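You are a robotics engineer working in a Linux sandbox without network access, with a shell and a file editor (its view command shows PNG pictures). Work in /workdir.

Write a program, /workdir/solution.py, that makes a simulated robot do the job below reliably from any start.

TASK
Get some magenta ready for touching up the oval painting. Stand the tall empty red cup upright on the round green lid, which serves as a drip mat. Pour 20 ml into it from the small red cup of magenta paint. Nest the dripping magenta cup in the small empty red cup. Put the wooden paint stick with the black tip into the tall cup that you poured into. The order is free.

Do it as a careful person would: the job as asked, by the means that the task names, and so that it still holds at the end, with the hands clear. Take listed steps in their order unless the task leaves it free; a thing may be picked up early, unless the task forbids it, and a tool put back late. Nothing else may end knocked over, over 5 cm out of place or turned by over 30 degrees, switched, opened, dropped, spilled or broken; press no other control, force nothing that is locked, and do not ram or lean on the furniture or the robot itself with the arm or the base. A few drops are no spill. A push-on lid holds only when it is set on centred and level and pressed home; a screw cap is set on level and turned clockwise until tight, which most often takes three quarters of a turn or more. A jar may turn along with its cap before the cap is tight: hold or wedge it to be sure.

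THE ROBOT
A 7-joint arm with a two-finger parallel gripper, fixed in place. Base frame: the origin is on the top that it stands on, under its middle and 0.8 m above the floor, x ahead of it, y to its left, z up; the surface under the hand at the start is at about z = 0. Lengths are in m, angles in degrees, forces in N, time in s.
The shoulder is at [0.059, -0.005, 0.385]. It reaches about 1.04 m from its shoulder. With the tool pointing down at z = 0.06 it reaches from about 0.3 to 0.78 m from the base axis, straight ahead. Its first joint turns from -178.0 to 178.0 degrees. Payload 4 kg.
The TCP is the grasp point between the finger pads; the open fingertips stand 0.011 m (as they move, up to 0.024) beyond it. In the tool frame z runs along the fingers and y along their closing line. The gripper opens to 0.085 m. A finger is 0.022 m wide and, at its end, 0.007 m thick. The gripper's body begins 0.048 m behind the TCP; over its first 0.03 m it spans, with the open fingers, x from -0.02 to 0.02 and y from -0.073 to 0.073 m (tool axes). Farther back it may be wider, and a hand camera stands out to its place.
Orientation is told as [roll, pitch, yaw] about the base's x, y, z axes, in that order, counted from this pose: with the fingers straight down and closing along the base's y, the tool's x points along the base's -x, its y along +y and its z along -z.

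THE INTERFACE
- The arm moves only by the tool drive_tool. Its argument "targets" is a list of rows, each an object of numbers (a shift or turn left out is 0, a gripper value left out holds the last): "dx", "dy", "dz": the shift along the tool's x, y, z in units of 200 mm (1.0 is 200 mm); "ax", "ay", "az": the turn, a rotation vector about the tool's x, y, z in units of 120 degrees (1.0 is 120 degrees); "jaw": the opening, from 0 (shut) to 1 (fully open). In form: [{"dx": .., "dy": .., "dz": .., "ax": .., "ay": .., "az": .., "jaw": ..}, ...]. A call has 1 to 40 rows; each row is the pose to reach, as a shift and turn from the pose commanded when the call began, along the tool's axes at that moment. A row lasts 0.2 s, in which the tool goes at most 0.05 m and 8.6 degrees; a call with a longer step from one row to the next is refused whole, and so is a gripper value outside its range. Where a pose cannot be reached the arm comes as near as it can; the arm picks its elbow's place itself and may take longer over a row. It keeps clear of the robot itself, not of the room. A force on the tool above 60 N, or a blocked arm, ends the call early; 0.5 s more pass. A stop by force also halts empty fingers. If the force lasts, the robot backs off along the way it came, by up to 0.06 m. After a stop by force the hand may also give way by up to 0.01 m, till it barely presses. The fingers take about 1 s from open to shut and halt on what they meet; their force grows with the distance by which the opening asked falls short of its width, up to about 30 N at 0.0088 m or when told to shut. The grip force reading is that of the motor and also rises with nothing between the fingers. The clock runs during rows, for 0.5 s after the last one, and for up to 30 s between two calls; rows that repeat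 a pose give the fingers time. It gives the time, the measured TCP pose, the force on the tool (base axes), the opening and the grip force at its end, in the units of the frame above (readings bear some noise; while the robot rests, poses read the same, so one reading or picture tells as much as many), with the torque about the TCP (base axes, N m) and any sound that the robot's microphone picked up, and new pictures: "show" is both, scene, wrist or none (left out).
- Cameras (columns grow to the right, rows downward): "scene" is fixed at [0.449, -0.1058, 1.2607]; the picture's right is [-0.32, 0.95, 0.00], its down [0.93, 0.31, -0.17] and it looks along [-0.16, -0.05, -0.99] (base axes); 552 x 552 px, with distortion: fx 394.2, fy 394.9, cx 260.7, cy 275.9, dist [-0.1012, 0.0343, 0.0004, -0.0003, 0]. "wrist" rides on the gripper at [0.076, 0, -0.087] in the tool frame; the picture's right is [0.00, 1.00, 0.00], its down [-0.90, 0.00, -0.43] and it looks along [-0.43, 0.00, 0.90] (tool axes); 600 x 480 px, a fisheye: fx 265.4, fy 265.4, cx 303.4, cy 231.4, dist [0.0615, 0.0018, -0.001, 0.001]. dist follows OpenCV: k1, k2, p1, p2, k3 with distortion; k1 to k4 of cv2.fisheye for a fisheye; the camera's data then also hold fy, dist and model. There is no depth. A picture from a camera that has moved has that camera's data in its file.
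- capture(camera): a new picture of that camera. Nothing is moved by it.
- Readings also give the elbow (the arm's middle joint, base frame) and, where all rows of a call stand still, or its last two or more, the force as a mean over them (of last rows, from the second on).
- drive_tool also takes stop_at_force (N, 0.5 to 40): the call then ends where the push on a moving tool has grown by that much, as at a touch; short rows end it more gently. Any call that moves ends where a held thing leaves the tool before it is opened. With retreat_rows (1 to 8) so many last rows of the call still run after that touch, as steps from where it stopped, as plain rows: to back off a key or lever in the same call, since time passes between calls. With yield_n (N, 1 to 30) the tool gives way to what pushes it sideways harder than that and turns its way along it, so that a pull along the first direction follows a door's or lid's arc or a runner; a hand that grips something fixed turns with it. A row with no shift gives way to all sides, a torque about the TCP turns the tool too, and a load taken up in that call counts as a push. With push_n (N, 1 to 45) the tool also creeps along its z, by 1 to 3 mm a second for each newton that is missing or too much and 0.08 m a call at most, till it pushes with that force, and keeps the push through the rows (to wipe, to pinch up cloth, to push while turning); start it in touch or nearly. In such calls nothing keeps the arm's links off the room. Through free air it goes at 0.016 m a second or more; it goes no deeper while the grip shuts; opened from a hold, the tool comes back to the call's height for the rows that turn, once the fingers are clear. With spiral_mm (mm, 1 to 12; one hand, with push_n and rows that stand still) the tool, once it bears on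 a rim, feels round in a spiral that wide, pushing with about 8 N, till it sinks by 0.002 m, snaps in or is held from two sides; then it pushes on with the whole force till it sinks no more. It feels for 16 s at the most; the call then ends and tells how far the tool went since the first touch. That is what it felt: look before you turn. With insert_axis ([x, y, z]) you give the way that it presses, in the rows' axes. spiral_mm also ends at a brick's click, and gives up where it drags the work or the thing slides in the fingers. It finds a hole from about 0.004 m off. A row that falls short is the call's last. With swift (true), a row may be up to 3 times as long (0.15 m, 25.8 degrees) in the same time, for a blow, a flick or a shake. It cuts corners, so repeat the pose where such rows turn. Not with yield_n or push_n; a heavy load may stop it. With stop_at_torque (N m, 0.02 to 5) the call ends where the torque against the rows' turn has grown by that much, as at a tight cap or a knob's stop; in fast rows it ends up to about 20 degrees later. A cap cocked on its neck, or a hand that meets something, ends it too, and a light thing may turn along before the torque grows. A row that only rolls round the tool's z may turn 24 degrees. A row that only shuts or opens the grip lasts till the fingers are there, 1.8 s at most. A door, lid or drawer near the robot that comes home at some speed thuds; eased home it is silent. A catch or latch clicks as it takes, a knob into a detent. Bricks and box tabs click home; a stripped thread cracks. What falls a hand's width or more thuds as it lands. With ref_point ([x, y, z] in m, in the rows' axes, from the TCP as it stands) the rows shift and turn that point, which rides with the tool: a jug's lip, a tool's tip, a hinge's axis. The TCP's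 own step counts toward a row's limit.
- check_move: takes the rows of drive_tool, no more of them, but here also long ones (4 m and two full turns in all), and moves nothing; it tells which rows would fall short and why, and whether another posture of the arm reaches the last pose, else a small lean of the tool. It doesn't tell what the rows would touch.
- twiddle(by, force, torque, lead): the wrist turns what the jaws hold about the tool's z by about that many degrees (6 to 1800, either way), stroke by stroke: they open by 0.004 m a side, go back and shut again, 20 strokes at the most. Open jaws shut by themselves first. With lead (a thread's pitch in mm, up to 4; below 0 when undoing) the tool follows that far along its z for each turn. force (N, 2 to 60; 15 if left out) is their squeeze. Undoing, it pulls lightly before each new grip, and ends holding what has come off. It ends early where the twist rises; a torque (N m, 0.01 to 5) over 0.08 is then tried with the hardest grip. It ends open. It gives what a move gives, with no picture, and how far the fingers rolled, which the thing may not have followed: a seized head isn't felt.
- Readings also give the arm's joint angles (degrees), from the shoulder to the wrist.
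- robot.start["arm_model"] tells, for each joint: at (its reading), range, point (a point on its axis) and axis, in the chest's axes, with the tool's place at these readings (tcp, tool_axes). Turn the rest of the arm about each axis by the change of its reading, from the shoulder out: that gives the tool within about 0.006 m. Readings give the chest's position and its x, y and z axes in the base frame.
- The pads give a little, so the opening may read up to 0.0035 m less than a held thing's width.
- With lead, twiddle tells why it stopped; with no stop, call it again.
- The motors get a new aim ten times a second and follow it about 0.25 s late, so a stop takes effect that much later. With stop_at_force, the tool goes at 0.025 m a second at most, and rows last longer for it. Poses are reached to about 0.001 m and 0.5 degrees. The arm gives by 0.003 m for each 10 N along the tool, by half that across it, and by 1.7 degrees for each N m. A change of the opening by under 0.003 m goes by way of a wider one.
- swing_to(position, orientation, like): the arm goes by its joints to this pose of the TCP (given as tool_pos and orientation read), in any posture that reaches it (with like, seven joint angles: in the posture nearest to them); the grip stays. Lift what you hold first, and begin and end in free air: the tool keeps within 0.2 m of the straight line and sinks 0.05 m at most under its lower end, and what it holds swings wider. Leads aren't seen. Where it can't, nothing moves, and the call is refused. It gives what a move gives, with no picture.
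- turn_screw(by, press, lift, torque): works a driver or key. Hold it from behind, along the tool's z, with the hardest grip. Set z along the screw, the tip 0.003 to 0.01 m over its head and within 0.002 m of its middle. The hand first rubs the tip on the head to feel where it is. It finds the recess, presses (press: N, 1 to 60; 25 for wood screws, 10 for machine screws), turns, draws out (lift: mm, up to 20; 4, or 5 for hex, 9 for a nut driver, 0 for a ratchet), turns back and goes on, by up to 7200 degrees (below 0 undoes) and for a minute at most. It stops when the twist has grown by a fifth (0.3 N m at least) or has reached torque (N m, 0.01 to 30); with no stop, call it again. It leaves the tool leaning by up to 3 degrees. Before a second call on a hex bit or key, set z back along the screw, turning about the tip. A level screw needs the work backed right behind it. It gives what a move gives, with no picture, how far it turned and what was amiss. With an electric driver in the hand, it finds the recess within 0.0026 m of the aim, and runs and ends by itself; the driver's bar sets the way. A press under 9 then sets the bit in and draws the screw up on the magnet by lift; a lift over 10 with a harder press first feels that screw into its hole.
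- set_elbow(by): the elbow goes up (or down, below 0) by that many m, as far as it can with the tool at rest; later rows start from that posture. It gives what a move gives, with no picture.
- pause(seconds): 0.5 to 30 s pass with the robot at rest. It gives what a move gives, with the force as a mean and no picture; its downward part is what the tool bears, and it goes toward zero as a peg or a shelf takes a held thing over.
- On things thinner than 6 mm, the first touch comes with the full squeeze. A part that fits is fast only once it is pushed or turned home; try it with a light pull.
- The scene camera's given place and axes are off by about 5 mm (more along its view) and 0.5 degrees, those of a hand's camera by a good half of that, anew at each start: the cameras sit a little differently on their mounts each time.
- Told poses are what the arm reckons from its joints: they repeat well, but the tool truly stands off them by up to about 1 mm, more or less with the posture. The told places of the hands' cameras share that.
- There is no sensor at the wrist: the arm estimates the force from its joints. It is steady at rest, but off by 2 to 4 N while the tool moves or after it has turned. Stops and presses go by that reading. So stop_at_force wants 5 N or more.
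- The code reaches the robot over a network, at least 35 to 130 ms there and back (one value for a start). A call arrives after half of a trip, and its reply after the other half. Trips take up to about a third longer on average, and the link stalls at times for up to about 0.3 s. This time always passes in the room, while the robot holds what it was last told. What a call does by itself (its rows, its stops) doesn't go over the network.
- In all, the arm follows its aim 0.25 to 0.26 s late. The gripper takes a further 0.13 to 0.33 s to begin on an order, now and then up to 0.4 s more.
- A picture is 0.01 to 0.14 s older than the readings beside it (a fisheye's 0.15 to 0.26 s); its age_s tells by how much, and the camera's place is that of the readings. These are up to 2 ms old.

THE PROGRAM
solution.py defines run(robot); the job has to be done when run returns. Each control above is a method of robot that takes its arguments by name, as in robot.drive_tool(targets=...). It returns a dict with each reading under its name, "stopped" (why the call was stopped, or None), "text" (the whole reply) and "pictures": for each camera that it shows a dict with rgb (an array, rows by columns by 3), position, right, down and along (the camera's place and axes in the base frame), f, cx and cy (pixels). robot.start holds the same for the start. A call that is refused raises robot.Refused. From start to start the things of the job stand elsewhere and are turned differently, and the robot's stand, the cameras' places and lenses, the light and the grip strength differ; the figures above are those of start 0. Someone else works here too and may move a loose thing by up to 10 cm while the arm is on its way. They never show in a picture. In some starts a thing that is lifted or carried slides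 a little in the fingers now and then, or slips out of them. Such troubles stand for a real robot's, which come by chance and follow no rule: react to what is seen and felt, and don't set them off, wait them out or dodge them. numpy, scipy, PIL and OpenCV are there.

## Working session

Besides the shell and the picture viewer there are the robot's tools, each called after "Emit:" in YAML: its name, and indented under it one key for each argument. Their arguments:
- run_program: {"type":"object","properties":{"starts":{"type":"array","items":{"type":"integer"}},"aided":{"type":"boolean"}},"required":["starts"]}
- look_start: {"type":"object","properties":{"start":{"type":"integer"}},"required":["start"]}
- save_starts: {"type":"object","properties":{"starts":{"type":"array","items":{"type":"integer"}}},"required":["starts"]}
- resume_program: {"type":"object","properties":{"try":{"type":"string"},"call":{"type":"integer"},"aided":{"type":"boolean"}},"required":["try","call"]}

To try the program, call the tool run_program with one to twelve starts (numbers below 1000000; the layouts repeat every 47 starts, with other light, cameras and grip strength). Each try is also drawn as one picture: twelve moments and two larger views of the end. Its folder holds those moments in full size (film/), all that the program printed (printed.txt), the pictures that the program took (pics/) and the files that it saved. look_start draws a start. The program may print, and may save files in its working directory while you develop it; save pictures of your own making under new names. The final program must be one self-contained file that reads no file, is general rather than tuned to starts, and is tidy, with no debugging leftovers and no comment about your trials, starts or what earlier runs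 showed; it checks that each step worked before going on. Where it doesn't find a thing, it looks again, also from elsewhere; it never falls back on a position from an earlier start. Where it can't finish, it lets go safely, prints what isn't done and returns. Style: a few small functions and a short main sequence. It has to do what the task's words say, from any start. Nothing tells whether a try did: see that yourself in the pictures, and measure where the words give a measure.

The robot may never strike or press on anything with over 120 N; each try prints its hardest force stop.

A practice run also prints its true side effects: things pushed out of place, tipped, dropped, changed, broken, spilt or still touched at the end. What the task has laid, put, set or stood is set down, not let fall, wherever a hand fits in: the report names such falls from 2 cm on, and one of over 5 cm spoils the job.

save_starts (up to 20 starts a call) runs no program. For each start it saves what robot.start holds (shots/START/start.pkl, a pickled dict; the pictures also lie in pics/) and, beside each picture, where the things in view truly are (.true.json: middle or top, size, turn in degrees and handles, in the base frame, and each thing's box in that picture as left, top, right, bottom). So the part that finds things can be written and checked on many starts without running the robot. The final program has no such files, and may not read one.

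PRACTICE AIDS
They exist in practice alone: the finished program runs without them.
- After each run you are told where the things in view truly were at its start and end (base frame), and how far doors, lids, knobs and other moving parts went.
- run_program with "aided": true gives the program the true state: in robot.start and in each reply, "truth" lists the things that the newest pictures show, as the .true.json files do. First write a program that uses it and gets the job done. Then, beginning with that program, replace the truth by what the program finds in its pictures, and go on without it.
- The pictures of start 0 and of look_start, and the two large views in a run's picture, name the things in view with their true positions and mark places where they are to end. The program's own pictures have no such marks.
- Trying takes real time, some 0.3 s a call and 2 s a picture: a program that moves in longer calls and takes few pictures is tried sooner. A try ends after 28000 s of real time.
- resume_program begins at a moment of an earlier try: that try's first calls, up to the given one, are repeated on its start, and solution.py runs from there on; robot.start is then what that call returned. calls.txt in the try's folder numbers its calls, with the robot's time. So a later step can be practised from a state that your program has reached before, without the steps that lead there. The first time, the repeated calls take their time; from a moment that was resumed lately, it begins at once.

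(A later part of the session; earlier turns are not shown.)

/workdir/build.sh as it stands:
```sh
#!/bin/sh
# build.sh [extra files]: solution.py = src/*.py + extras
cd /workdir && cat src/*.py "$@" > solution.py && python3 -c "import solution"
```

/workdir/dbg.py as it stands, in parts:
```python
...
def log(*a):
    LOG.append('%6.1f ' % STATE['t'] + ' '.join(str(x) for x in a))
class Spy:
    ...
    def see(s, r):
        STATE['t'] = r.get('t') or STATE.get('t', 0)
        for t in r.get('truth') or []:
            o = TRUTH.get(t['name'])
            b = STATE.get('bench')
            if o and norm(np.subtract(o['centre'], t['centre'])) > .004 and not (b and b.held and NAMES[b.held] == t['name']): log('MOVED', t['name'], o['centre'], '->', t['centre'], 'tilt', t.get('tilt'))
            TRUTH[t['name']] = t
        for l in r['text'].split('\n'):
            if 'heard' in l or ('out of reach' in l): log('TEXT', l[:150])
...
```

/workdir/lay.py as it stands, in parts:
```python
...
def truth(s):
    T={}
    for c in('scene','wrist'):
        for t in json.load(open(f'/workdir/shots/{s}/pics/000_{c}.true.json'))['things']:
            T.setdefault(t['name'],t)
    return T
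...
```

```bash
cd /workdir; ./build.sh dbg.py; cat lay.py; cat mont.py; ls runs; ls runs/018_start0 | head -20; python3 - <<'E'
import lay,numpy as np
for s in range(47):
    T=lay.truth(s)
    def pol(n):
        if n not in T: return '   ?      '
        c=T[n]['centre'];return '%4.2f/%4.0f'%(np.hypot(c[0]-.06,c[1]),np.degrees(np.arctan2(c[1],c[0]-.06)))
    st=T.get('paint stick')
    rel=''
    if st:
        c=st['centre'];rel=round((st['yaw']+90-np.degrees(np.arctan2(c[1],c[0]-.06))+180)%360-180) if 'yaw' in st else list(st)
    print('%2d'%s,*[pol(n) for n in ('mixing cup','tub lid','cup of magenta paint','spare paint cup','paint stick','oval painting')],rel)
E
```

```text
import json,pickle,numpy as np
def truth(s):
    T={}
    for c in('scene','wrist'):
        for t in json.load(open(f'/workdir/shots/{s}/pics/000_{c}.true.json'))['things']:
            T.setdefault(t['name'],t)
    return T
REF={'cup of black paint':(0.305,-0.185),'cup of purple paint':(0.32,-0.295),'cup of yellow paint':(0.325,-0.385),'oval painting':(0.682,-0.273),'medium jug':(-0.01,-0.62),'kitchen roll':(0.15,-0.685),'kitchen scale':(0.13,-0.24),'small spray bottle':(-0.05,-0.33),'sponge':(0.31,-0.524)}
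def bench(s):
    """R,t with base = R bench + t"""
    T=truth(s); n=[k for k in REF if k in T]
    A=np.array([REF[k] for k in n]);B=np.array([T[k]['centre'][:2] for k in n])
    a=A-A.mean(0);b=B-B.mean(0)
    th=np.arctan2((a[:,0]*b[:,1]-a[:,1]*b[:,0]).sum(),(a*b).sum())
    th=np.radians(np.round(np.degrees(th)/15)*15)
    R=np.array([[np.cos(th),-np.sin(th)],[np.sin(th),np.cos(th)]]);t=B.mean(0)-R@A.mean(0)
    return R,t,np.degrees(th),np.abs(A@R.T+t-B).max(),len(n)
def bpose(s):
    th,t=pickle.load(open('/workdir/benchposes.pkl','rb'))[s%47];a=np.radians(th)
    return np.array([[np.cos(a),-np.sin(a)],[np.sin(a),np.cos(a)]]),t,th,0,0
if __name__=='__main__':
    import cv2,collections
    O=collections.defaultdict(set)
    im=np.full((1300,1700,3),255,np.uint8)
    P=lambda p:(int((p[0]+0.3)*1000),int((0.4-p[1])*1000))
    for s in range(47):
        R,t,th,e,n=bpose(s);T=truth(s)
        b=R.T@(-t)
        print(s,round(th),np.round(b,3),round(e,4),n,end=' | ')
        cv2.circle(im,P(b),8,(0,0,0),-1);cv2.arrowedLine(im,P(b),P(b+R.T@[0.06,0]),(0,0,0),1)
        for k,v in T.items():
            c=R.T@(np.array(v['centre'][:2])-t)
            col={'mixing cup':(0,0,255),'tub lid':(0,150,0),'cup of magenta paint':(255,0,255),'spare paint cup':(255,100,0)}.get(k)
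            if col: cv2.circle(im,P(c),int(v['size'][1]*500),col,1);cv2.putText(im,str(s),(P(c)[0]-8,P(c)[1]+4),0,.4,col)
            elif k=='paint stick':
                a=np.radians(v['yaw']-th+90);d=0.075*np.array([np.cos(a),np.sin(a)]);cv2.line(im,P(c-d),P(c+d),(0,120,160),2);cv2.putText(im,str(s),P(c+d),0,.4,(0,120,160))
            else:
                O[k].add((round(c[0],2),round(c[1],2)))
                if k=='oval painting': cv2.ellipse(im,P(c),(193,125),-(v['yaw']-th),0,360,(0,0,0),1)
                elif 'size' in v: cv2.circle(im,P(c),int(min(v['size'][:2])*500),(90,90,90),2);cv2.putText(im,k,P(c),0,.4,(0,0,0))
    print(dict(O));cv2.imwrite('v/lay.png',im)
import sys
from PIL import Image,ImageDraw
def mont(files,out,cols=3,scale=1.0,crop=None):
    ims=[Image.open(f).convert('RGB') for f in files]
    if crop: ims=[i.crop(crop) for i in ims]
    ims=[i.resize((int(i.width*scale),int(i.height*scale)),Image.LANCZOS) for i in ims]
    w=max(i.width for i in ims);h=max(i.height for i in ims)
    M=Image.new('RGB',(w*cols,h*((len(ims)+cols-1)//cols)))
    for k,(i,f) in enumerate(zip(ims,files)):
        ImageDraw.Draw(i).text((3,3),f.split('/')[-1],fill=(255,255,0)); M.paste(i,(k%cols*w,k//cols*h))
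    M.save(out,quality=92)
if __name__=='__main__':
    import argparse
    p=argparse.ArgumentParser();p.add_argument('f',nargs='+');p.add_argument('-o',default='/workdir/v/m.jpg');p.add_argument('-c',type=int,default=3);p.add_argument('-s',type=float,default=1);p.add_argument('--crop')
    a=p.parse_args();mont(a.f,a.o,a.c,a.s,tuple(map(int,a.crop.split(','))) if a.crop else None)
002_start1
005_start0
006_start0
007_start0
008_start26
009_start26
010_start25
010_start32
010_start9
012_start103
012_start150
012_start197
012_start244
012_start291
012_start56
013_start73
014_start73
015_start103
015_start150
016_start197
016_start73
017_start73
018_start0
018_start10
018_start26
018_start35
018_start38
018_start8
calls.txt
film
film.png
pics
pics.pkl
printed.txt
solution.py
 0 0.50/ -94 0.67/   4 0.44/ -22 0.25/ -16 0.40/  -8 0.68/ -24 154
 1 0.64/  -2 0.45/ -66 0.57/ -11 0.46/ -24 0.57/ -58 0.29/  -6 116
 2 0.89/  33 0.35/  -4 0.61/  32 0.48/  15 0.70/   7    ?       -178
 3 0.79/ -14 0.41/ -63 0.51/   2 0.55/ -44 0.40/ -50 0.26/  16 17
 4 0.85/ -19 0.43/ -53 0.54/ -14 0.61/ -39 0.66/ -45 0.32/   1 -7
 5 0.90/ -20 0.28/ -52 0.61/  -5 0.42/ -51 0.55/ -59 0.29/  -6 156
 6 0.87/ -20 0.47/ -56 0.70/   4 0.40/ -40 0.67/ -55 0.32/   1 -127
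 7 0.78/ -13 0.38/ -22 0.55/   7 0.57/ -42 0.33/ -57    ?       167
 8 0.84/ -15 0.34/ -62 0.49/  -6 0.35/ -35 0.60/ -48 0.29/   8 -177
 9 0.49/ -83 0.67/   1 0.56/ -46 0.45/ -30 0.50/  -0 0.68/ -24 -128
10 0.43/   5 0.75/  96 0.48/  71 0.54/  79 0.44/  86    ?       -48
11 0.83/ -18 0.41/ -59 0.63/  -1 0.43/ -23 0.34/ -33 0.29/   8 -30
12 0.80/ -11 0.30/ -43 0.68/   7 0.43/ -32 0.63/ -51 0.29/   8 -42
13 0.50/ -94 0.68/   6 0.50/ -33 0.54/ -44 0.38/ -14 0.68/ -24 -168
14 0.83/ -16 0.25/ -79 0.46/ -19 0.55/ -41 0.58/ -53    ?       -68
15 0.87/ -15 0.33/ -36 0.62/   5 0.47/ -21 0.50/ -54 0.29/   8 -37
16 0.90/ -11 0.31/ -64 0.74/ -15 0.37/ -27 0.42/ -42 0.29/   8 -94
17 0.85/ -13 0.47/ -56 0.38/ -27 0.26/ -33 0.64/ -52 0.29/   8 65
18 0.89/ -11 0.33/ -66 0.47/ -21 0.59/  -1 0.46/ -51    ?       -140
19 0.93/ -22 0.37/ -60 0.62/  -5 0.53/ -13 0.65/ -48 0.32/   1 178
20 0.88/ -17 0.45/ -50 0.47/ -34 0.61/ -12 0.68/ -49 0.32/   1 179
21 0.79/ -16 0.24/ -56 0.43/ -18 0.32/ -34 0.69/ -53 0.26/  16 -144
22 0.89/ -19 0.48/ -62 0.56/   1 0.57/ -47 0.49/ -31 0.29/   8 -106
23 0.87/ -12 0.29/ -67 0.65/   0 0.46/ -57 0.58/ -64    ?       165
24 0.90/ -10 0.44/ -45 0.52/ -30 0.65/ -44 0.74/ -52 0.32/   1 86
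25 0.40/ -84 0.66/  -1 0.55/ -46 0.46/ -28 0.31/ -14    ?       176
26 0.58/ -53 0.26/  96 0.35/ -17 0.24/ -97 0.41/-109    ?       153
27 0.84/ -16 0.34/ -37 0.52/ -12 0.57/ -45 0.36/ -65    ?       139
28 0.84/  -7 0.46/ -22 0.59/  -1 0.57/ -40 0.61/ -54 0.29/   8 -1
29 0.79/ -12 0.46/ -62 0.45/ -18 0.39/ -33 0.61/ -47    ?       29
30 0.86/ -15 0.45/ -56 0.49/ -25 0.34/ -40 0.60/ -57 0.29/  -6 -138
31 0.90/ -12 0.44/ -59 0.56/ -15 0.36/ -38 0.60/ -47    ?       -9
32 0.54/ -81 0.70/   1 0.49/ -43 0.23/ -25 0.44/  14 0.68/ -24 -168
33 0.84/ -12 0.40/ -53 0.48/ -11 0.41/ -31 0.65/ -45 0.29/   8 -132
34 0.92/ -14 0.39/ -72 0.64/  -5 0.48/ -18 0.66/ -55 0.29/  -6 115
35 0.90/ -63 0.28/ -73 0.50/ -45 0.38/ -88 0.59/ -97    ?       -153
36 0.45/ -98 0.63/  -4 0.48/ -20 0.38/ -33 0.36/  -2    ?       74
37 0.90/ -21 0.33/ -26 0.64/   2 0.48/ -13 0.46/ -64    ?       171
38 0.97/ -18 0.29/ -49 0.51/ -16 0.41/ -21 0.47/ -53 0.29/   8 166
39 0.84/ -16 0.37/ -50 0.52/ -16 0.43/ -16 0.63/ -55 0.29/   8 -32
40 0.89/ -11 0.32/ -51 0.71/   1 0.52/ -41 0.78/ -47    ?       133
41 0.87/ -22 0.21/ -83 0.60/ -10 0.48/ -60 0.82/ -53 0.29/  -6 172
42 0.90/ -20 0.29/ -59 0.53/ -16 0.56/ -51 0.58/ -66 0.29/  -6 18
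43 0.82/ -15 0.35/ -48 0.49/ -29 0.35/ -29 0.59/ -51    ?       47
44 0.84/ -17 0.26/ -47 0.37/ -21 0.54/ -47 0.46/ -51 0.26/  16 77
45 0.79/ -13 0.25/ -37 0.58/   7 0.53/ -38 0.57/ -50    ?       9
46 0.86/  -9 0.38/ -38 0.46/ -12 0.46/ -54 0.56/ -48 0.29/   8 -73
```

View /workdir/start0/pics/000_scene.png

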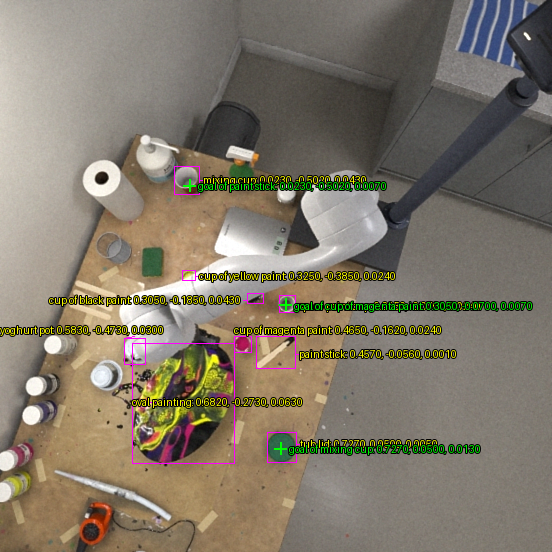

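Emit:
run_program:
  starts: [3,15,45,9]
  aided: true

```text
start 3: the program ran to its end; ended at 464 s after 379 calls; force stops 0; side effects: cup black was pushed out of place; picture: runs/019_start3/film.png
truly, at the start (base frame, m): mixing cup middle [0.826, -0.184, 0.043], turned -114.0 degrees; tub lid middle [0.25, -0.368, 0.005], turned -147.0 degrees; cup of magenta paint middle [0.573, 0.016, 0.024], turned 69.0 degrees; spare paint cup middle [0.458, -0.384, 0.024], turned 163.0 degrees; paint stick middle [0.32, -0.309, 0.001], turned -123.0 degrees; cup of black paint middle [0.516, -0.254, 0.043], turned -45.0 degrees; cup of purple paint middle [0.583, -0.166, 0.024], turned -114.0 degrees; oval painting middle [0.311, 0.074, 0.063], turned -60.0 degrees; cup of yellow paint middle [0.644, -0.099, 0.024], turned -115.0 degrees
truly, at the end (base frame, m): mixing cup middle [0.249, -0.373, 0.053], turned 130.0 degrees; tub lid middle [0.251, -0.367, 0.005], turned -147.0 degrees; cup of magenta paint middle [0.573, 0.016, 0.024], turned 69.0 degrees; spare paint cup middle [0.458, -0.384, 0.024], turned 163.0 degrees; paint stick middle [0.32, -0.309, 0.001], turned -123.0 degrees; cup of black paint middle [0.501, -0.255, 0.043], turned -76.0 degrees; cup of purple paint middle [0.583, -0.166, 0.024], turned -114.0 degrees; kitchen scale tare button middle [0.657, -0.439, 0.019], slid to -0.0 (shut 0.0, open 0.002); kitchen scale middle [0.679, -0.339, 0.009], turned -45.0 degrees; cup of yellow paint middle [0.644, -0.099, 0.024], turned -115.0 degrees
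truly, parts that move: blower switch slides from 0 (shut) to 9 (open) mm: 0 at the start, 0 to 0 on the way, 0 at the end; kitchen scale tare button slides from 0 (shut) to 2 (open) mm: -0 at the start, -0 to -0 on the way, -0 at the end; medium pump slides from 0 (shut) to 13 (open) mm: -0 at the start, -0 to -0 on the way, -0 at the end; small spray bottle trigger turns from 0 (shut) to 20 (open) degrees: -0 at the start, -0 to -0 on the way, -0 at the end; dial turns from 0 (shut) to 355 (open) degrees: 0 at the start, 0 to 0 on the way, 0 at the end; spinner knob turns from 0 (shut) to 90 (open) degrees: 0 at the start, 0 to 0 on the way, 0 at the end; spinner platter turns from 0 (shut) to 360 (open) degrees: 0 at the start, 0 to 0 on the way, 0 at the end
pour_paint: the small empty cup is not to be seen
pour_paint: the small empty cup is not to be seen
pour_paint: the small empty cup is not to be seen
pour_paint: the small empty cup is not to be seen
Not done: pour_paint

start 15: the program ran to its end; ended at 202 s after 141 calls; force stops 0; side effects: cup mix broken; picture: runs/019_start15/film.png
truly, at the start (base frame, m): mixing cup middle [0.904, -0.219, 0.043], turned 74.0 degrees; tub lid middle [0.325, -0.194, 0.005], turned 101.0 degrees; cup of magenta paint middle [0.68, 0.059, 0.024], turned 119.0 degrees; spare paint cup middle [0.504, -0.167, 0.024], turned 47.0 degrees; paint stick middle [0.352, -0.403, 0.001], turned 179.0 degrees; cup of black paint middle [0.552, -0.29, 0.043], turned -45.0 degrees; cup of purple paint middle [0.619, -0.201, 0.024], turned -114.0 degrees; cup of yellow paint middle [0.679, -0.134, 0.024], turned -115.0 degrees; oval painting middle [0.347, 0.039, 0.063], turned -60.0 degrees; yoghurt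 pot middle [0.558, 0.11, 0.03], turned 98.0 degrees
truly, at the end (base frame, m): mixing cup middle [0.902, -0.221, 0.043], turned 68.0 degrees; tub lid middle [0.325, -0.194, 0.005], turned 101.0 degrees; cup of magenta paint middle [0.68, 0.059, 0.024], turned 119.0 degrees; spare paint cup middle [0.504, -0.167, 0.024], turned 47.0 degrees; paint stick middle [0.352, -0.403, 0.001], turned 179.0 degrees; medium pump middle [1.068, -0.219, 0.196], slid to -0.0 (shut 0.0, open 0.013); medium jug middle [1.082, -0.205, 0.082], turned -45.0 degrees; kitchen roll middle [1.015, -0.046, 0.115], turned -45.0 degrees; small spray bottle middle [0.905, -0.438, 0.112], turned 45.0 degrees; small spray bottle trigger middle [0.884, -0.46, 0.18], turned to -0.0 degrees (shut 0.0, open 20.0); sponge middle [0.787, -0.046, 0.016]; cup of yellow paint middle [0.679, -0.134, 0.024], turned -115.0 degrees; kitchen scale middle [0.714, -0.374, 0.009], turned -45.0 degrees; stick pot middle [0.877, 0.043, 0.049], turned -45.0 degrees; cup of purple paint middle [0.619, -0.201, 0.024], turned -114.0 degrees; dial middle [0.792, -0.537, 0.048], turned to 0.0 degrees (shut 0.0, open 355.0)
truly, parts that move: blower switch slides from 0 (shut) to 9 (open) mm: 0 at the start, 0 to 0 on the way, 0 at the end; spinner platter turns from 0 (shut) to 360 (open) degrees: 0 at the start, 0 to 0 on the way, 0 at the end; kitchen scale tare button slides from 0 (shut) to 2 (open) mm: -0 at the start, -0 to -0 on the way, -0 at the end; medium pump slides from 0 (shut) to 13 (open) mm: -0 at the start, -0 to -0 on the way, -0 at the end; small spray bottle trigger turns from 0 (shut) to 20 (open) degrees: -0 at the start, -0 to -0 on the way, -0 at the end; dial turns from 0 (shut) to 355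 (open) degrees: 0 at the start, 0 to 0 on the way, 0 at the end
stand_tall_cup: stopped in row 4: the held thing left the tool; the commanded pose is now the measured one
stand_tall_cup: the tall cup is not in the fingers
stand_tall_cup: the tall cup is not in the fingers
stand_tall_cup: the tall cup is not in the fingers
Not done: stand_tall_cup

start 45: the program ran to its end; ended at 485 s after 386 calls; force stops 0; side effects: none; picture: runs/019_start45/film.png
truly, at the start (base frame, m): mixing cup middle [0.826, -0.181, 0.043], turned 158.0 degrees; tub lid middle [0.257, -0.148, 0.005], turned 62.0 degrees; cup of magenta paint middle [0.639, 0.067, 0.024], turned -129.0 degrees; spare paint cup middle [0.472, -0.326, 0.024], turned -99.0 degrees; paint stick middle [0.424, -0.434, 0.001], turned -131.0 degrees
truly, at the end (base frame, m): mixing cup middle [0.258, -0.147, 0.053], turned -141.0 degrees; tub lid middle [0.257, -0.148, 0.005], turned 62.0 degrees; cup of magenta paint middle [0.639, 0.067, 0.024], turned -129.0 degrees; spare paint cup middle [0.472, -0.326, 0.024], turned -99.0 degrees; paint stick middle [0.424, -0.434, 0.001], turned -131.0 degrees; yoghurt pot middle [0.523, 0.145, 0.03], turned 98.0 degrees; cup of yellow paint middle [0.644, -0.099, 0.024], turned -115.0 degrees; yoghurt pot middle [0.387, 0.024, 0.03], turned 95.0 degrees; sponge middle [0.752, -0.011, 0.016]; yoghurt pot middle [0.491, 0.274, 0.03], turned 161.0 degrees; cup of purple paint middle [0.583, -0.166, 0.024], turned -114.0 degrees; oval painting middle [0.311, 0.074, 0.063], turned -60.0 degrees; jar lid middle [0.636, 0.354, 0.092], turned -53.0 degrees; stick pot middle [0.841, 0.078, 0.049], turned -45.0 degrees; stir stick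 middle [0.705, 0.246, 0.001], turned -44.0 degrees; stir stick middle [0.733, 0.223, 0.001], turned -50.0 degrees
truly, parts that move: blower switch slides from 0 (shut) to 9 (open) mm: 0 at the start, 0 to 0 on the way, 0 at the end; kitchen scale tare button slides from 0 (shut) to 2 (open) mm: -0 at the start, -0 to -0 on the way, -0 at the end; medium pump slides from 0 (shut) to 13 (open) mm: -0 at the start, -0 to -0 on the way, -0 at the end; small spray bottle trigger turns from 0 (shut) to 20 (open) degrees: -0 at the start, -0 to -0 on the way, -0 at the end; dial turns from 0 (shut) to 355 (open) degrees: 0 at the start, 0 to 0 on the way, 0 at the end; spinner knob turns from 0 (shut) to 90 (open) degrees: 0 at the start, 0 to 0 on the way, 0 at the end; spinner platter turns from 0 (shut) to 360 (open) degrees: 0 at the start, 0 to 0 on the way, 0 at the end
pour_paint: the small empty cup is not to be seen
pour_paint: the small empty cup is not to be seen
pour_paint: the small empty cup is not to be seen
pour_paint: the magenta cup is not to be seen
Not done: pour_paint

start 9: the program ran to its end; ended at 381 s after 301 calls; force stops 0; side effects: none; picture: runs/019_start9/film.png
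truly, at the start (base frame, m): mixing cup middle [0.12, -0.488, 0.043], turned -16.0 degrees; tub lid middle [0.734, 0.009, 0.005], turned -146.0 degrees; cup of magenta paint middle [0.446, -0.406, 0.024], turned -32.0 degrees; spare paint cup middle [0.444, -0.225, 0.024], turned 49.0 degrees; paint stick middle [0.563, -0.004, 0.001], turned 142.0 degrees; oval painting middle [0.682, -0.273, 0.063], turned 165.0 degrees; cup of black paint middle [0.305, -0.185, 0.043], turned 180.0 degrees; cup of purple paint middle [0.32, -0.295, 0.024], turned 111.0 degrees; cup of yellow paint middle [0.325, -0.385, 0.024], turned 110.0 degrees; yoghurt pot middle [0.583, -0.473, 0.03], turned -37.0 degrees
truly, at the end (base frame, m): mixing cup middle [0.741, 0.007, 0.053], turned 111.0 degrees; tub lid middle [0.734, 0.009, 0.005], turned -146.0 degrees; cup of magenta paint middle [0.446, -0.406, 0.024], turned -32.0 degrees; spare paint cup middle [0.444, -0.225, 0.024], turned 49.0 degrees; paint stick middle [0.563, -0.004, 0.001], turned 142.0 degrees; sponge middle [0.31, -0.524, 0.016]; cup of yellow paint middle [0.325, -0.385, 0.024], turned 110.0 degrees; kitchen roll middle [0.15, -0.685, 0.115], turned 180.0 degrees; stick pot middle [0.31, -0.65, 0.049], turned 180.0 degrees; cup of purple paint middle [0.32, -0.295, 0.024], turned 111.0 degrees; medium pump middle [-0.01, -0.6, 0.196], slid to -0.0 (shut 0.0, open 0.013); stir stick middle [0.453, -0.68, 0.001], turned 180.0 degrees; yoghurt pot middle [0.583, -0.473, 0.03], turned -37.0 degrees; cup of black paint middle [0.305, -0.185, 0.043], turned 180.0 degrees; medium jug middle [-0.01, -0.62, 0.082], turned 180.0 degrees; stir stick middle [0.489, -0.676, 0.001], turned 175.0 degrees
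truly, parts that move: small spray bottle trigger turns from 0 (shut) to 20 (open) degrees: -0 at the start, -0 to -0 on the way, -0 at the end; medium pump slides from 0 (shut) to 13 (open) mm: -0 at the start, -0 to -0 on the way, -0 at the end; dial turns from 0 (shut) to 355 (open) degrees: 0 at the start, 0 to 0 on the way, 0 at the end; kitchen scale tare button slides from 0 (shut) to 2 (open) mm: -0 at the start, -0 to -0 on the way, -0 at the end
stand_tall_cup: stopped in row 12: the held thing left the tool; the commanded pose is now the measured one
stand_tall_cup: the green lid is not to be seen
stand_tall_cup: the green lid is not to be seen
stand_tall_cup: the green lid is not to be seen
Not done: stand_tall_cup
```

```bash
cd /workdir; for s in 3 15 9; do echo == $s; head -45 runs/019_start$s/log.txt | cut -c1-200; done
```

```text
== 3
  17.2 MOVED yoghurt pot [0.523, 0.145, 0.03] -> [0.272, 0.021, 0.03] tilt 180
  20.3 MOVED yoghurt pot [0.272, 0.021, 0.03] -> [0.523, 0.145, 0.03] tilt 180
  20.3 MOVED yoghurt pot [0.523, 0.145, 0.03] -> [0.491, 0.274, 0.03] tilt 180
  20.3 MOVED yoghurt pot [0.491, 0.274, 0.03] -> [0.523, 0.145, 0.03] tilt 180
  20.3 MOVED yoghurt pot [0.523, 0.145, 0.03] -> [0.491, 0.274, 0.03] tilt 180
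  20.3 MOVED yoghurt pot [0.491, 0.274, 0.03] -> [0.523, 0.145, 0.03] tilt 180
  20.3 MOVED yoghurt pot [0.523, 0.145, 0.03] -> [0.491, 0.274, 0.03] tilt 180
  25.8 MOVED yoghurt pot [0.491, 0.274, 0.03] -> [0.523, 0.145, 0.03] tilt 180
  25.8 MOVED jar lid [0.475, 0.494, 0.092] -> [0.548, 0.452, 0.092] tilt 0
  25.8 MOVED jar lid [0.548, 0.452, 0.092] -> [0.636, 0.354, 0.092] tilt 0
  25.8 MOVED yoghurt pot [0.523, 0.145, 0.03] -> [0.491, 0.274, 0.03] tilt 180
  25.8 MOVED yoghurt pot [0.491, 0.274, 0.03] -> [0.523, 0.145, 0.03] tilt 180
  25.8 MOVED jar lid [0.636, 0.354, 0.092] -> [0.475, 0.494, 0.092] tilt 0
  25.8 MOVED jar lid [0.475, 0.494, 0.092] -> [0.548, 0.452, 0.092] tilt 0
  25.8 MOVED jar lid [0.548, 0.452, 0.092] -> [0.636, 0.354, 0.092] tilt 0
  25.8 MOVED yoghurt pot [0.523, 0.145, 0.03] -> [0.491, 0.274, 0.03] tilt 180
  25.8 MOVED yoghurt pot [0.491, 0.274, 0.03] -> [0.523, 0.145, 0.03] tilt 180
  25.8 MOVED jar lid [0.636, 0.354, 0.092] -> [0.475, 0.494, 0.092] tilt 0
  25.8 MOVED jar lid [0.475, 0.494, 0.092] -> [0.548, 0.452, 0.092] tilt 0
  25.8 MOVED jar lid [0.548, 0.452, 0.092] -> [0.636, 0.354, 0.092] tilt 0
  28.1 MOVED yoghurt pot [0.523, 0.145, 0.03] -> [-0.078, 0.424, 0.03] tilt 180
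  30.1 MOVED jar lid [0.636, 0.354, 0.092] -> [0.311, 0.659, 0.092] tilt 0
  30.1 MOVED jar lid [0.311, 0.659, 0.092] -> [0.388, 0.617, 0.092] tilt 0
  30.1 MOVED jar lid [0.388, 0.617, 0.092] -> [0.475, 0.494, 0.092] tilt 0
  30.1 MOVED jar lid [0.475, 0.494, 0.092] -> [0.311, 0.659, 0.092] tilt 0
  30.1 MOVED jar lid [0.311, 0.659, 0.092] -> [0.388, 0.617, 0.092] tilt 0
  30.1 MOVED jar lid [0.388, 0.617, 0.092] -> [0.475, 0.494, 0.092] tilt 0
  30.1 MOVED jar lid [0.475, 0.494, 0.092] -> [0.311, 0.659, 0.092] tilt 0
  30.1 MOVED jar lid [0.311, 0.659, 0.092] -> [0.388, 0.617, 0.092] tilt 0
  30.1 MOVED jar lid [0.388, 0.617, 0.092] -> [0.475, 0.494, 0.092] tilt 0
  33.2 MOVED jar lid [0.475, 0.494, 0.092] -> [0.548, 0.452, 0.092] tilt 0
  33.2 MOVED jar lid [0.548, 0.452, 0.092] -> [0.475, 0.494, 0.092] tilt 0
  33.2 MOVED jar lid [0.475, 0.494, 0.092] -> [0.636, 0.354, 0.092] tilt 0
  33.2 MOVED yoghurt pot [-0.078, 0.424, 0.03] -> [0.491, 0.274, 0.03] tilt 180
  33.2 MOVED yoghurt pot [0.491, 0.274, 0.03] -> [0.523, 0.145, 0.03] tilt 180
  33.2 MOVED jar lid [0.636, 0.354, 0.092] -> [0.388, 0.617, 0.092] tilt 0
  33.2 MOVED yoghurt pot [0.523, 0.145, 0.03] -> [0.263, 0.17, 0.03] tilt 180
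  33.2 MOVED jar lid [0.388, 0.617, 0.092] -> [0.548, 0.452, 0.092] tilt 0
  33.2 MOVED jar lid [0.548, 0.452, 0.092] -> [0.475, 0.494, 0.092] tilt 0
  33.2 MOVED jar lid [0.475, 0.494, 0.092] -> [0.636, 0.354, 0.092] tilt 0
  33.2 MOVED yoghurt pot [0.263, 0.17, 0.03] -> [0.491, 0.274, 0.03] tilt 180
  33.2 MOVED yoghurt pot [0.491, 0.274, 0.03] -> [0.523, 0.145, 0.03] tilt 180
  33.2 MOVED jar lid [0.636, 0.354, 0.092] -> [0.388, 0.617, 0.092] tilt 0
  33.2 MOVED jar lid [0.388, 0.617, 0.092] -> [0.548, 0.452, 0.092] tilt 0
  33.2 MOVED jar lid [0.548, 0.452, 0.092] -> [0.475, 0.494, 0.092] tilt 0
== 15
  17.1 MOVED yoghurt pot [0.558, 0.11, 0.03] -> [0.308, -0.014, 0.03] tilt 180
  20.3 MOVED yoghurt pot [0.308, -0.014, 0.03] -> [0.558, 0.11, 0.03] tilt 180
  20.3 MOVED yoghurt pot [0.558, 0.11, 0.03] -> [0.526, 0.239, 0.03] tilt 180
  20.3 MOVED yoghurt pot [0.526, 0.239, 0.03] -> [0.558, 0.11, 0.03] tilt 180
  20.3 MOVED yoghurt pot [0.558, 0.11, 0.03] -> [0.526, 0.239, 0.03] tilt 180
  20.3 MOVED yoghurt pot [0.526, 0.239, 0.03] -> [0.558, 0.11, 0.03] tilt 180
  20.3 MOVED yoghurt pot [0.558, 0.11, 0.03] -> [0.526, 0.239, 0.03] tilt 180
  25.9 MOVED yoghurt pot [0.526, 0.239, 0.03] -> [0.558, 0.11, 0.03] tilt 180
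  25.9 MOVED jar lid [0.51, 0.459, 0.092] -> [0.583, 0.417, 0.092] tilt 0
  25.9 MOVED yoghurt pot [0.558, 0.11, 0.03] -> [0.526, 0.239, 0.03] tilt 180
  25.9 MOVED jar lid [0.583, 0.417, 0.092] -> [0.51, 0.459, 0.092] tilt 0
  25.9 MOVED yoghurt pot [0.526, 0.239, 0.03] -> [0.558, 0.11, 0.03] tilt 180
  25.9 MOVED jar lid [0.51, 0.459, 0.092] -> [0.583, 0.417, 0.092] tilt 0
  25.9 MOVED yoghurt pot [0.558, 0.11, 0.03] -> [0.526, 0.239, 0.03] tilt 180
  25.9 MOVED jar lid [0.583, 0.417, 0.092] -> [0.51, 0.459, 0.092] tilt 0
  25.9 MOVED yoghurt pot [0.526, 0.239, 0.03] -> [0.558, 0.11, 0.03] tilt 180
  25.9 MOVED jar lid [0.51, 0.459, 0.092] -> [0.583, 0.417, 0.092] tilt 0
  28.3 MOVED yoghurt pot [0.558, 0.11, 0.03] -> [-0.043, 0.389, 0.03] tilt 180
  28.3 MOVED wet coaster [-0.043, 0.389, 0.063] -> [-0.142, 0.474, 0.063] tilt 0
  28.3 MOVED yoghurt pot [-0.043, 0.389, 0.03] -> [-0.142, 0.474, 0.03] tilt 180
  28.3 MOVED wet coaster [-0.142, 0.474, 0.063] -> [-0.043, 0.389, 0.063] tilt 0
  28.3 MOVED yoghurt pot [-0.142, 0.474, 0.03] -> [-0.043, 0.389, 0.03] tilt 180
  28.3 MOVED wet coaster [-0.043, 0.389, 0.063] -> [-0.142, 0.474, 0.063] tilt 0
  28.3 MOVED yoghurt pot [-0.043, 0.389, 0.03] -> [-0.142, 0.474, 0.03] tilt 180
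  28.3 MOVED wet coaster [-0.142, 0.474, 0.063] -> [-0.043, 0.389, 0.063] tilt 0
  28.3 MOVED yoghurt pot [-0.142, 0.474, 0.03] -> [-0.043, 0.389, 0.03] tilt 180
  28.3 MOVED wet coaster [-0.043, 0.389, 0.063] -> [-0.142, 0.474, 0.063] tilt 0
  28.3 MOVED yoghurt pot [-0.043, 0.389, 0.03] -> [-0.142, 0.474, 0.03] tilt 180
  30.5 MOVED jar lid [0.583, 0.417, 0.092] -> [0.347, 0.624, 0.092] tilt 0
  30.5 MOVED wet coaster [-0.142, 0.474, 0.063] -> [-0.043, 0.389, 0.063] tilt 0
  30.5 MOVED jar lid [0.347, 0.624, 0.092] -> [0.423, 0.581, 0.092] tilt 0
  30.5 MOVED yoghurt pot [-0.142, 0.474, 0.03] -> [-0.043, 0.389, 0.03] tilt 180
  30.5 MOVED wet coaster [-0.043, 0.389, 0.063] -> [-0.142, 0.474, 0.063] tilt 0
  30.5 MOVED jar lid [0.423, 0.581, 0.092] -> [0.347, 0.624, 0.092] tilt 0
  30.5 MOVED wet coaster [-0.142, 0.474, 0.063] -> [-0.043, 0.389, 0.063] tilt 0
  30.5 MOVED jar lid [0.347, 0.624, 0.092] -> [0.423, 0.581, 0.092] tilt 0
  30.5 MOVED wet coaster [-0.043, 0.389, 0.063] -> [-0.142, 0.474, 0.063] tilt 0
  30.5 MOVED jar lid [0.423, 0.581, 0.092] -> [0.347, 0.624, 0.092] tilt 0
  30.5 MOVED wet coaster [-0.142, 0.474, 0.063] -> [-0.043, 0.389, 0.063] tilt 0
  30.5 MOVED jar lid [0.347, 0.624, 0.092] -> [0.423, 0.581, 0.092] tilt 0
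  30.5 MOVED wet coaster [-0.043, 0.389, 0.063] -> [-0.142, 0.474, 0.063] tilt 0
  33.7 MOVED jar lid [0.423, 0.581, 0.092] -> [0.51, 0.459, 0.092] tilt 0
  33.7 MOVED jar lid [0.51, 0.459, 0.092] -> [0.583, 0.417, 0.092] tilt 0
  33.7 MOVED yoghurt pot [-0.043, 0.389, 0.03] -> [0.526, 0.239, 0.03] tilt 180
  33.7 MOVED jar lid [0.583, 0.417, 0.092] -> [0.672, 0.318, 0.092] tilt 0
== 9
  16.5 MOVED yoghurt pot [0.583, -0.473, 0.03] -> [0.593, -0.29, 0.03] tilt 180
  35.8 MOVED yoghurt pot [0.593, -0.29, 0.03] -> [0.672, -0.208, 0.03] tilt 180
  39.0 MOVED yoghurt pot [0.672, -0.208, 0.03] -> [0.583, -0.473, 0.03] tilt 180
  42.1 search painting pic 9 0.71 (array([-0.6, -2.5]), 0)
  42.1 search tall cup pic 9 0.55 (array([ 0.6, -1. , -0.5]), 0)
  42.1 search magenta cup pic 9 0.77 (array([-2.2, -1. ,  0. ]), 0)
  42.1 search small empty cup pic 9 0.55 (array([ 1. , -1.8,  0. ]), 0)
  42.1 search green lid pic 9 0.75 (array([-2.4, -1.9,  0. ]), 0)
  42.1 search paint stick pic 9 0.72 (array([ 0.3, -0.2, -1. ]), 0)
  42.1 mount [ 0.701  4.782 -5.113] [ 0.011  0.179 -0.166] real 75s
  59.9 MOVED yoghurt pot [0.583, -0.473, 0.03] -> [0.593, -0.29, 0.03] tilt 180
  61.9 MOVED yoghurt pot [0.593, -0.29, 0.03] -> [0.672, -0.208, 0.03] tilt 180
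  61.9 search green lid pic 11 0.89 (array([ 0.1, -1.9,  0. ]), 0)
  71.4 search tall cup pic 14 0.47 (array([-1.6,  4.7, -0.5]), 0)
  78.5 approach #0/17 cost 0.69 swivel -64 tilt 57 q [-23  65  30 132 -58 -35 -30]
  78.5 confirm tall cup pic 15 True 0.69 (array([ 0.2,  2.7, -0.5]), 0)
  84.3 took tall cup 0.066 3.9 real 21s
  86.9 hold tall cup pic 16 gap 0.066 score 0.24 -> 0.91 [ 3.2 -1.  -1.1] [-2.1 -4.7  0. ] err (array([2. , 3. , 0.2]), 1)
  95.0 MOVED yoghurt pot [0.672, -0.208, 0.03] -> [0.583, -0.473, 0.03] tilt 180
 102.2 approach #0/17 cost 0.00 swivel -1 tilt 57 q [ 29  50  47  99 -65  38  52]
 102.2 MOVED yoghurt pot [0.583, -0.473, 0.03] -> [0.672, -0.208, 0.03] tilt 180
 102.2 hold tall cup pic 17 gap 0.0656 score 0.54 -> 0.94 [ 0.4 -0.7  0.6] [ -5.1 -15.    0. ] err (array([-3.4, -1.9,  4.1]), 31)
 102.2 confirm green lid pic 17 True 0.98 (array([-0.7, -1.8,  0. ]), 0)
 110.5   stop: stopped in row 12: the held thing left the tool; the commanded pose is [0.744, 0.0074, 0.0916]
 121.0 search green lid pic 19 0.00 -
 130.9 MOVED yoghurt pot [0.672, -0.208, 0.03] -> [0.593, -0.29, 0.03] tilt 180
 155.8 MOVED yoghurt pot [0.593, -0.29, 0.03] -> [0.672, -0.208, 0.03] tilt 180
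 155.8 MOVED yoghurt pot [0.672, -0.208, 0.03] -> [0.583, -0.473, 0.03] tilt 180
 158.9 search green lid pic 29 0.36 (array([-419.1, -551.1,    0. ]), 0)
 165.3 MOVED stir stick [0.453, -0.68, 0.001] -> [0.489, -0.676, 0.001] tilt 0
 165.3 MOVED stir stick [0.489, -0.676, 0.001] -> [0.453, -0.68, 0.001] tilt 0
 165.3 MOVED stir stick [0.453, -0.68, 0.001] -> [0.489, -0.676, 0.001] tilt 0
 165.3 search green lid pic 31 0.37 (array([-418. , -530.2,    0. ]), 0)
 165.3 MOVED stir stick [0.489, -0.676, 0.001] -> [0.453, -0.68, 0.001] tilt 0
 165.3 MOVED stir stick [0.453, -0.68, 0.001] -> [0.489, -0.676, 0.001] tilt 0
 193.4 MOVED yoghurt pot [0.583, -0.473, 0.03] -> [0.672, -0.208, 0.03] tilt 180
 196.6 MOVED yoghurt pot [0.672, -0.208, 0.03] -> [0.583, -0.473, 0.03] tilt 180
 196.6 MOVED yoghurt pot [0.583, -0.473, 0.03] -> [0.593, -0.29, 0.03] tilt 180
 196.6 MOVED yoghurt pot [0.593, -0.29, 0.03] -> [0.583, -0.473, 0.03] tilt 180
 196.6 MOVED yoghurt pot [0.583, -0.473, 0.03] -> [0.593, -0.29, 0.03] tilt 180
 199.7 search green lid pic 41 0.31 (array([-420. , -552.5,    0. ]), 0)
 206.1 MOVED stir stick [0.489, -0.676, 0.001] -> [0.453, -0.68, 0.001] tilt 0
 206.1 MOVED yoghurt pot [0.593, -0.29, 0.03] -> [0.583, -0.473, 0.03] tilt 180
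 206.1 MOVED stir stick [0.453, -0.68, 0.001] -> [0.489, -0.676, 0.001] tilt 0
 206.1 MOVED stir stick [0.489, -0.676, 0.001] -> [0.453, -0.68, 0.001] tilt 0
```

View /workdir/runs/019_start15/film.png

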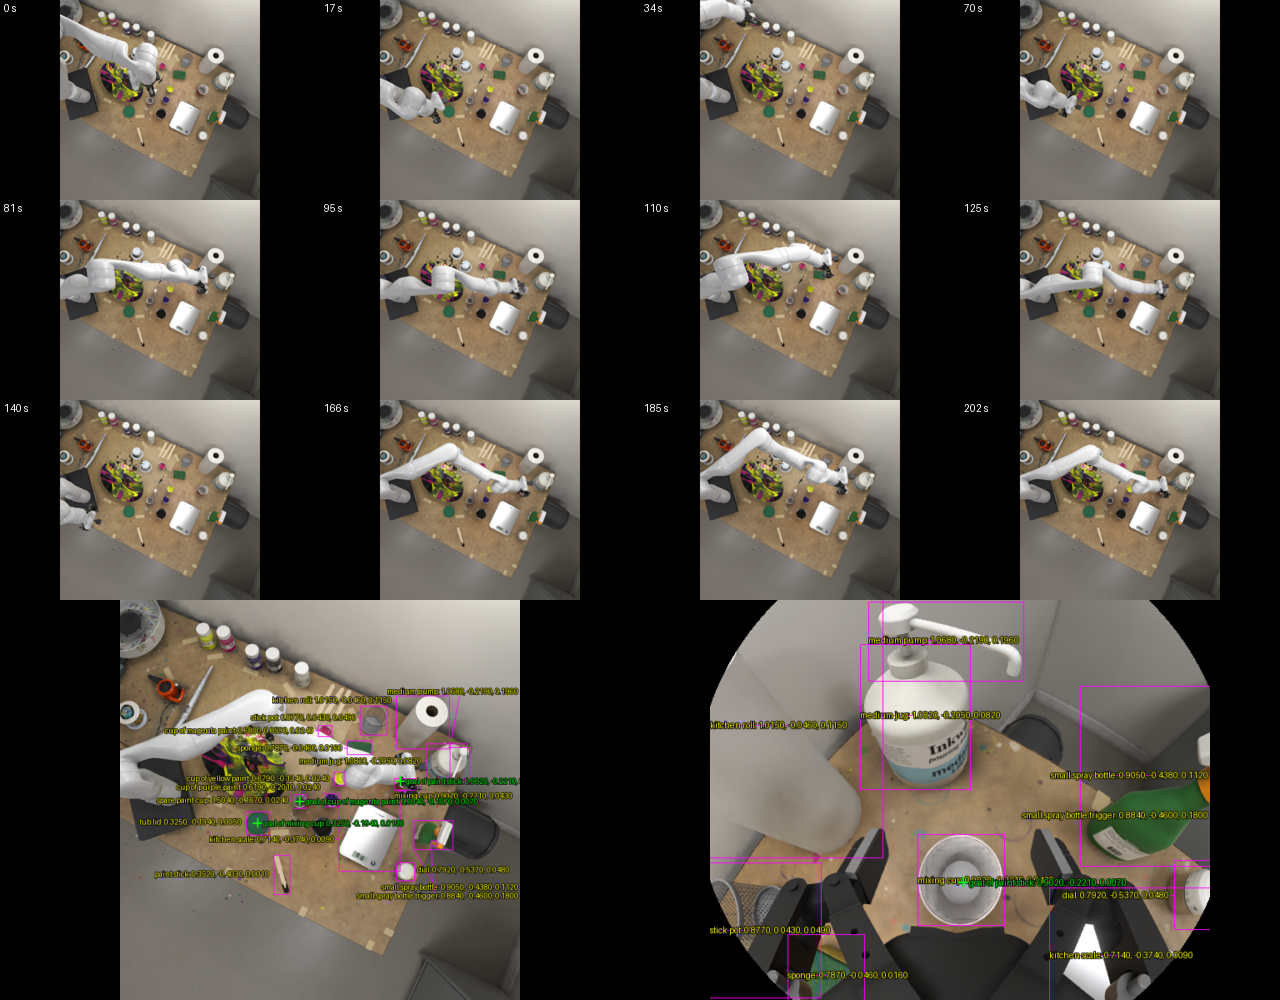

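```bash
cd /workdir; sed -i "s/if o and norm(np.subtract/if o and t['name'] not in ('yoghurt pot','jar lid','wet coaster','stir stick') and norm(np.subtract/" dbg.py
cat > lg.sh <<'E'
#!/bin/sh
# lg.sh run start [n]
grep -v -E 'MOVED (yoghurt|jar lid|wet coaster|stir stick)' /workdir/runs/$1_start$2/log.txt | sed 's/array//g; s/  */ /g' | cut -c1-170 | head -${3:-60}
E
chmod +x lg.sh; for s in 3 15 45; do echo == $s; ./lg.sh 019 $s 28; done
```

```text
== 3
 42.5 search painting pic 9 0.70 (([3.7, 0.9]), 0)
 42.5 search tall cup pic 9 0.61 (([-0.9, 2.9, -0.5]), 0)
 42.5 search magenta cup pic 9 0.71 (([-0.9, 1. , 0. ]), 0)
 42.5 search small empty cup pic 9 0.64 (([1.2, 0.8, 0. ]), 0)
 42.5 search green lid pic 9 0.71 (([1.3, 1.2, 0. ]), 0)
 42.5 search paint stick pic 9 0.64 (([ 0.2, 1.6, -1. ]), 0)
 42.5 mount [-0.899 3.534 2.14 ] [ 0.147 0.137 -0.374] real 84s
 70.4 search green lid pic 11 0.87 (([0.2, 1.8, 0. ]), 0)
 79.5 search tall cup pic 14 0.67 (([ 0.6, 2.1, -0.5]), 0)
 85.0 approach #0/49 cost 0.61 swivel 32 tilt 50 q [-45 69 -37 84 32 -5 18]
 85.0 confirm tall cup pic 15 True 0.62 (([-1.2, 0.8, -0.5]), 0)
 91.6 took tall cup 0.068 5.5 real 13s
 94.2 hold tall cup pic 16 gap 0.0677 score 0.55 -> 0.94 [0.9 0.1 1.8] [-0. -8.4 0. ] err (([-2.8, -0.7, 0.4]), 0)
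 103.3 MOVED cup of black paint [0.516, -0.254, 0.043] -> [0.501, -0.255, 0.043] tilt 0
 103.3 approach #0/24 cost 0.01 swivel -80 tilt 50 q [ 0 39 52 132 -38 17 -32]
 103.3 hold tall cup pic 17 gap 0.0677 score 0.28 -> 0.95 [ 3. -0.7 1.2] [ 6. -0.8 -0. ] err (([1.8, 5.5, 1.9]), 25)
 103.3 confirm green lid pic 17 True 0.97 (([1.2, 1.9, 0. ]), 0)
 113.8 released
 113.8 confirm tall cup pic 18 True 0.50 (([ 2.7, 3.9, -0.5]), 0)
 120.3 search small empty cup pic 20 0.15 (([ 32.2, 137.5, 0. ]), 0)
 153.8 search small empty cup pic 30 0.54 (([-0.1, -0.2, 0. ]), 0)
 160.3 search small empty cup pic 32 0.20 (([ 76. , 125.4, 0. ]), 0)
 194.5 search small empty cup pic 42 0.63 (([-1.4, 0.2, 0. ]), 0)
 201.8 search small empty cup pic 44 0.19 (([ 77.3, 124.4, 0. ]), 0)
 207.1 search small empty cup pic 46 0.14 (([ 32.5, 135.9, 0. ]), 0)
 240.6 search small empty cup pic 56 0.53 (([0.4, 1.2, 0. ]), 0)
 247.2 search small empty cup pic 58 0.18 (([ 73.6, 124.6, 0. ]), 0)
 281.5 search small empty cup pic 68 0.59 (([-1.6, 1.4, 0. ]), 0)
== 15
 43.3 search painting pic 9 0.75 (([1.1, 2.6]), 0)
 43.3 search tall cup pic 9 0.54 (([-1.2, 1.8, -0.5]), 0)
 43.3 search magenta cup pic 9 0.71 (([-1.1, 0. , 0. ]), 0)
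 43.3 search small empty cup pic 9 0.55 (([-2. , -0.7, 0. ]), 0)
 43.3 search green lid pic 9 0.70 (([ 1.4, -0.2, 0. ]), 0)
 43.3 search paint stick pic 9 0.64 (([ 1.5, 2. , -1. ]), 0)
 43.3 mount [ 2.428 -0.595 -2.85 ] [ 0.057 0.072 -0.025] real 85s
 69.0 search green lid pic 11 0.81 (([-0.1, -0.6, 0. ]), 0)
 78.2 search tall cup pic 14 0.70 (([ 0.5, 0. , -0.5]), 0)
 83.6 approach #0/24 cost 0.61 swivel 6 tilt 50 q [-19 66 -3 72 25 -9 -18]
 83.6 confirm tall cup pic 15 True 0.64 (([-3.1, 0.3, -0.5]), 0)
 90.0 took tall cup 0.0656 10.2 real 13s
 91.3 TEXT heard: crack
 91.3 stop: stopped in row 4: the held thing left the tool; the commanded pose is [0.9095, -0.2207, 0.0951]
 105.3 search green lid pic 17 0.79 (([-0.4, -0.3, 0. ]), 0)
 114.3 search tall cup pic 20 0.81 (([ 0.8, 0.5, -0.5]), 0)
 120.2 approach #0/26 cost 0.61 swivel 6 tilt 50 q [ -7 67 20 74 56 -19 -66]
 120.2 confirm tall cup pic 21 True 0.80 (([-0.6, -0.5, -0.5]), 0)
 126.0 took tall cup 0.0651 0.1 real 12s
 128.6 check_hold TROUBLE the tall cup is not in the fingers
 143.4 search green lid pic 24 0.79 (([ 0.3, -0.8, 0. ]), 0)
 152.4 search tall cup pic 27 0.83 (([ 1. , 0.4, -0.5]), 0)
 157.6 approach #0/26 cost 0.61 swivel 6 tilt 50 q [-173 -79 -121 72 55 -42 -97]
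 157.6 confirm tall cup pic 28 True 0.81 (([-0.4, -0.4, -0.5]), 0)
 163.4 took tall cup 0.0651 0.1 real 11s
 166.0 check_hold TROUBLE the tall cup is not in the fingers
 168.9 check: would fall short: row 5, 6, 7, 8, 9, 10, 11 (row 5: joint 1 at its end (1 is at the shoulder); short by 0.01 m and 1.0 degrees; another posture of the arm r
 174.4 check: would fall short: row 2 (row 2: joint 1 at its end (1 is at the shoulder); short by 0.02 m and 0.0 degrees; another posture of the arm reaches the last pose
== 45
 39.8 search painting pic 9 0.70 (([3.4, 0. ]), 0)
 39.8 search tall cup pic 9 0.66 (([-1.1, 0.3, -0.5]), 0)
 39.8 search magenta cup pic 9 0.83 (([-0.8, 0.2, 0. ]), 0)
 39.8 search small empty cup pic 9 0.68 (([-0.9, -0.7, 0. ]), 0)
 39.8 search green lid pic 9 0.77 (([ 1.3, -0.1, 0. ]), 0)
 39.8 search paint stick pic 9 0.73 (([-1.6, 0.4, -1. ]), 0)
 39.8 mount [ 2.57 -0.317 -3.719] [ 0.006 0.187 -0.203] real 89s
 68.1 search green lid pic 11 0.84 (([ 0. , -1.7, 0. ]), 0)
 76.8 search tall cup pic 14 0.64 (([-0.7, -0.5, -0.5]), 0)
 82.6 approach #0/53 cost 0.82 swivel -9 tilt 50 q [ 12 65 37 94 28 -24 -59]
 82.6 confirm tall cup pic 15 True 0.65 (([-1.8, 1.7, -0.5]), 0)
 88.8 took tall cup 0.066 2.5 real 13s
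 91.4 hold tall cup pic 16 gap 0.066 score 0.43 -> 0.95 [ 2.2 -1.4 0.6] [ 4.8 1.5 -0. ] err (([-2.2, 0.6, 0.1]), 1)
 102.9 approach #0/17 cost 0.20 swivel 126 tilt 50 q [-64 28 20 138 133 -36 -14]
 102.9 hold tall cup pic 17 gap 0.066 score 0.33 -> 0.93 [1.1 0.5 3.6] [-2.6 -4.9 -0. ] err (([-2. , -2. , 1.5]), 30)
 102.9 confirm green lid pic 17 True 0.98 (([-0.3, -1.6, 0. ]), 0)
 114.2 released
 114.2 confirm tall cup pic 18 True 0.60 (([ 1.2, -2.2, -0.5]), 0)
 121.4 search small empty cup pic 20 0.16 (([34.8, 68.1, 0. ]), 0)
 155.8 search small empty cup pic 30 0.63 (([-0.9, -0.7, 0. ]), 0)
 161.9 search small empty cup pic 32 0.16 (([33.7, 68.8, 0. ]), 0)
 197.4 search small empty cup pic 42 0.55 (([-2.4, -0.3, 0. ]), 0)
 205.0 search small empty cup pic 44 0.17 (([34. , 70.9, 0. ]), 0)
 210.5 search small empty cup pic 46 0.16 (([34.5, 68.3, 0. ]), 0)
 245.1 search small empty cup pic 56 0.63 (([-0.8, 0. , 0. ]), 0)
 251.2 search small empty cup pic 58 0.16 (([38.9, 63.6, 0. ]), 0)
 286.5 search small empty cup pic 68 0.57 (([-2.3, -0.6, 0. ]), 0)
 294.1 search small empty cup pic 70 0.16 (([34.5, 69.8, 0. ]), 0)
```

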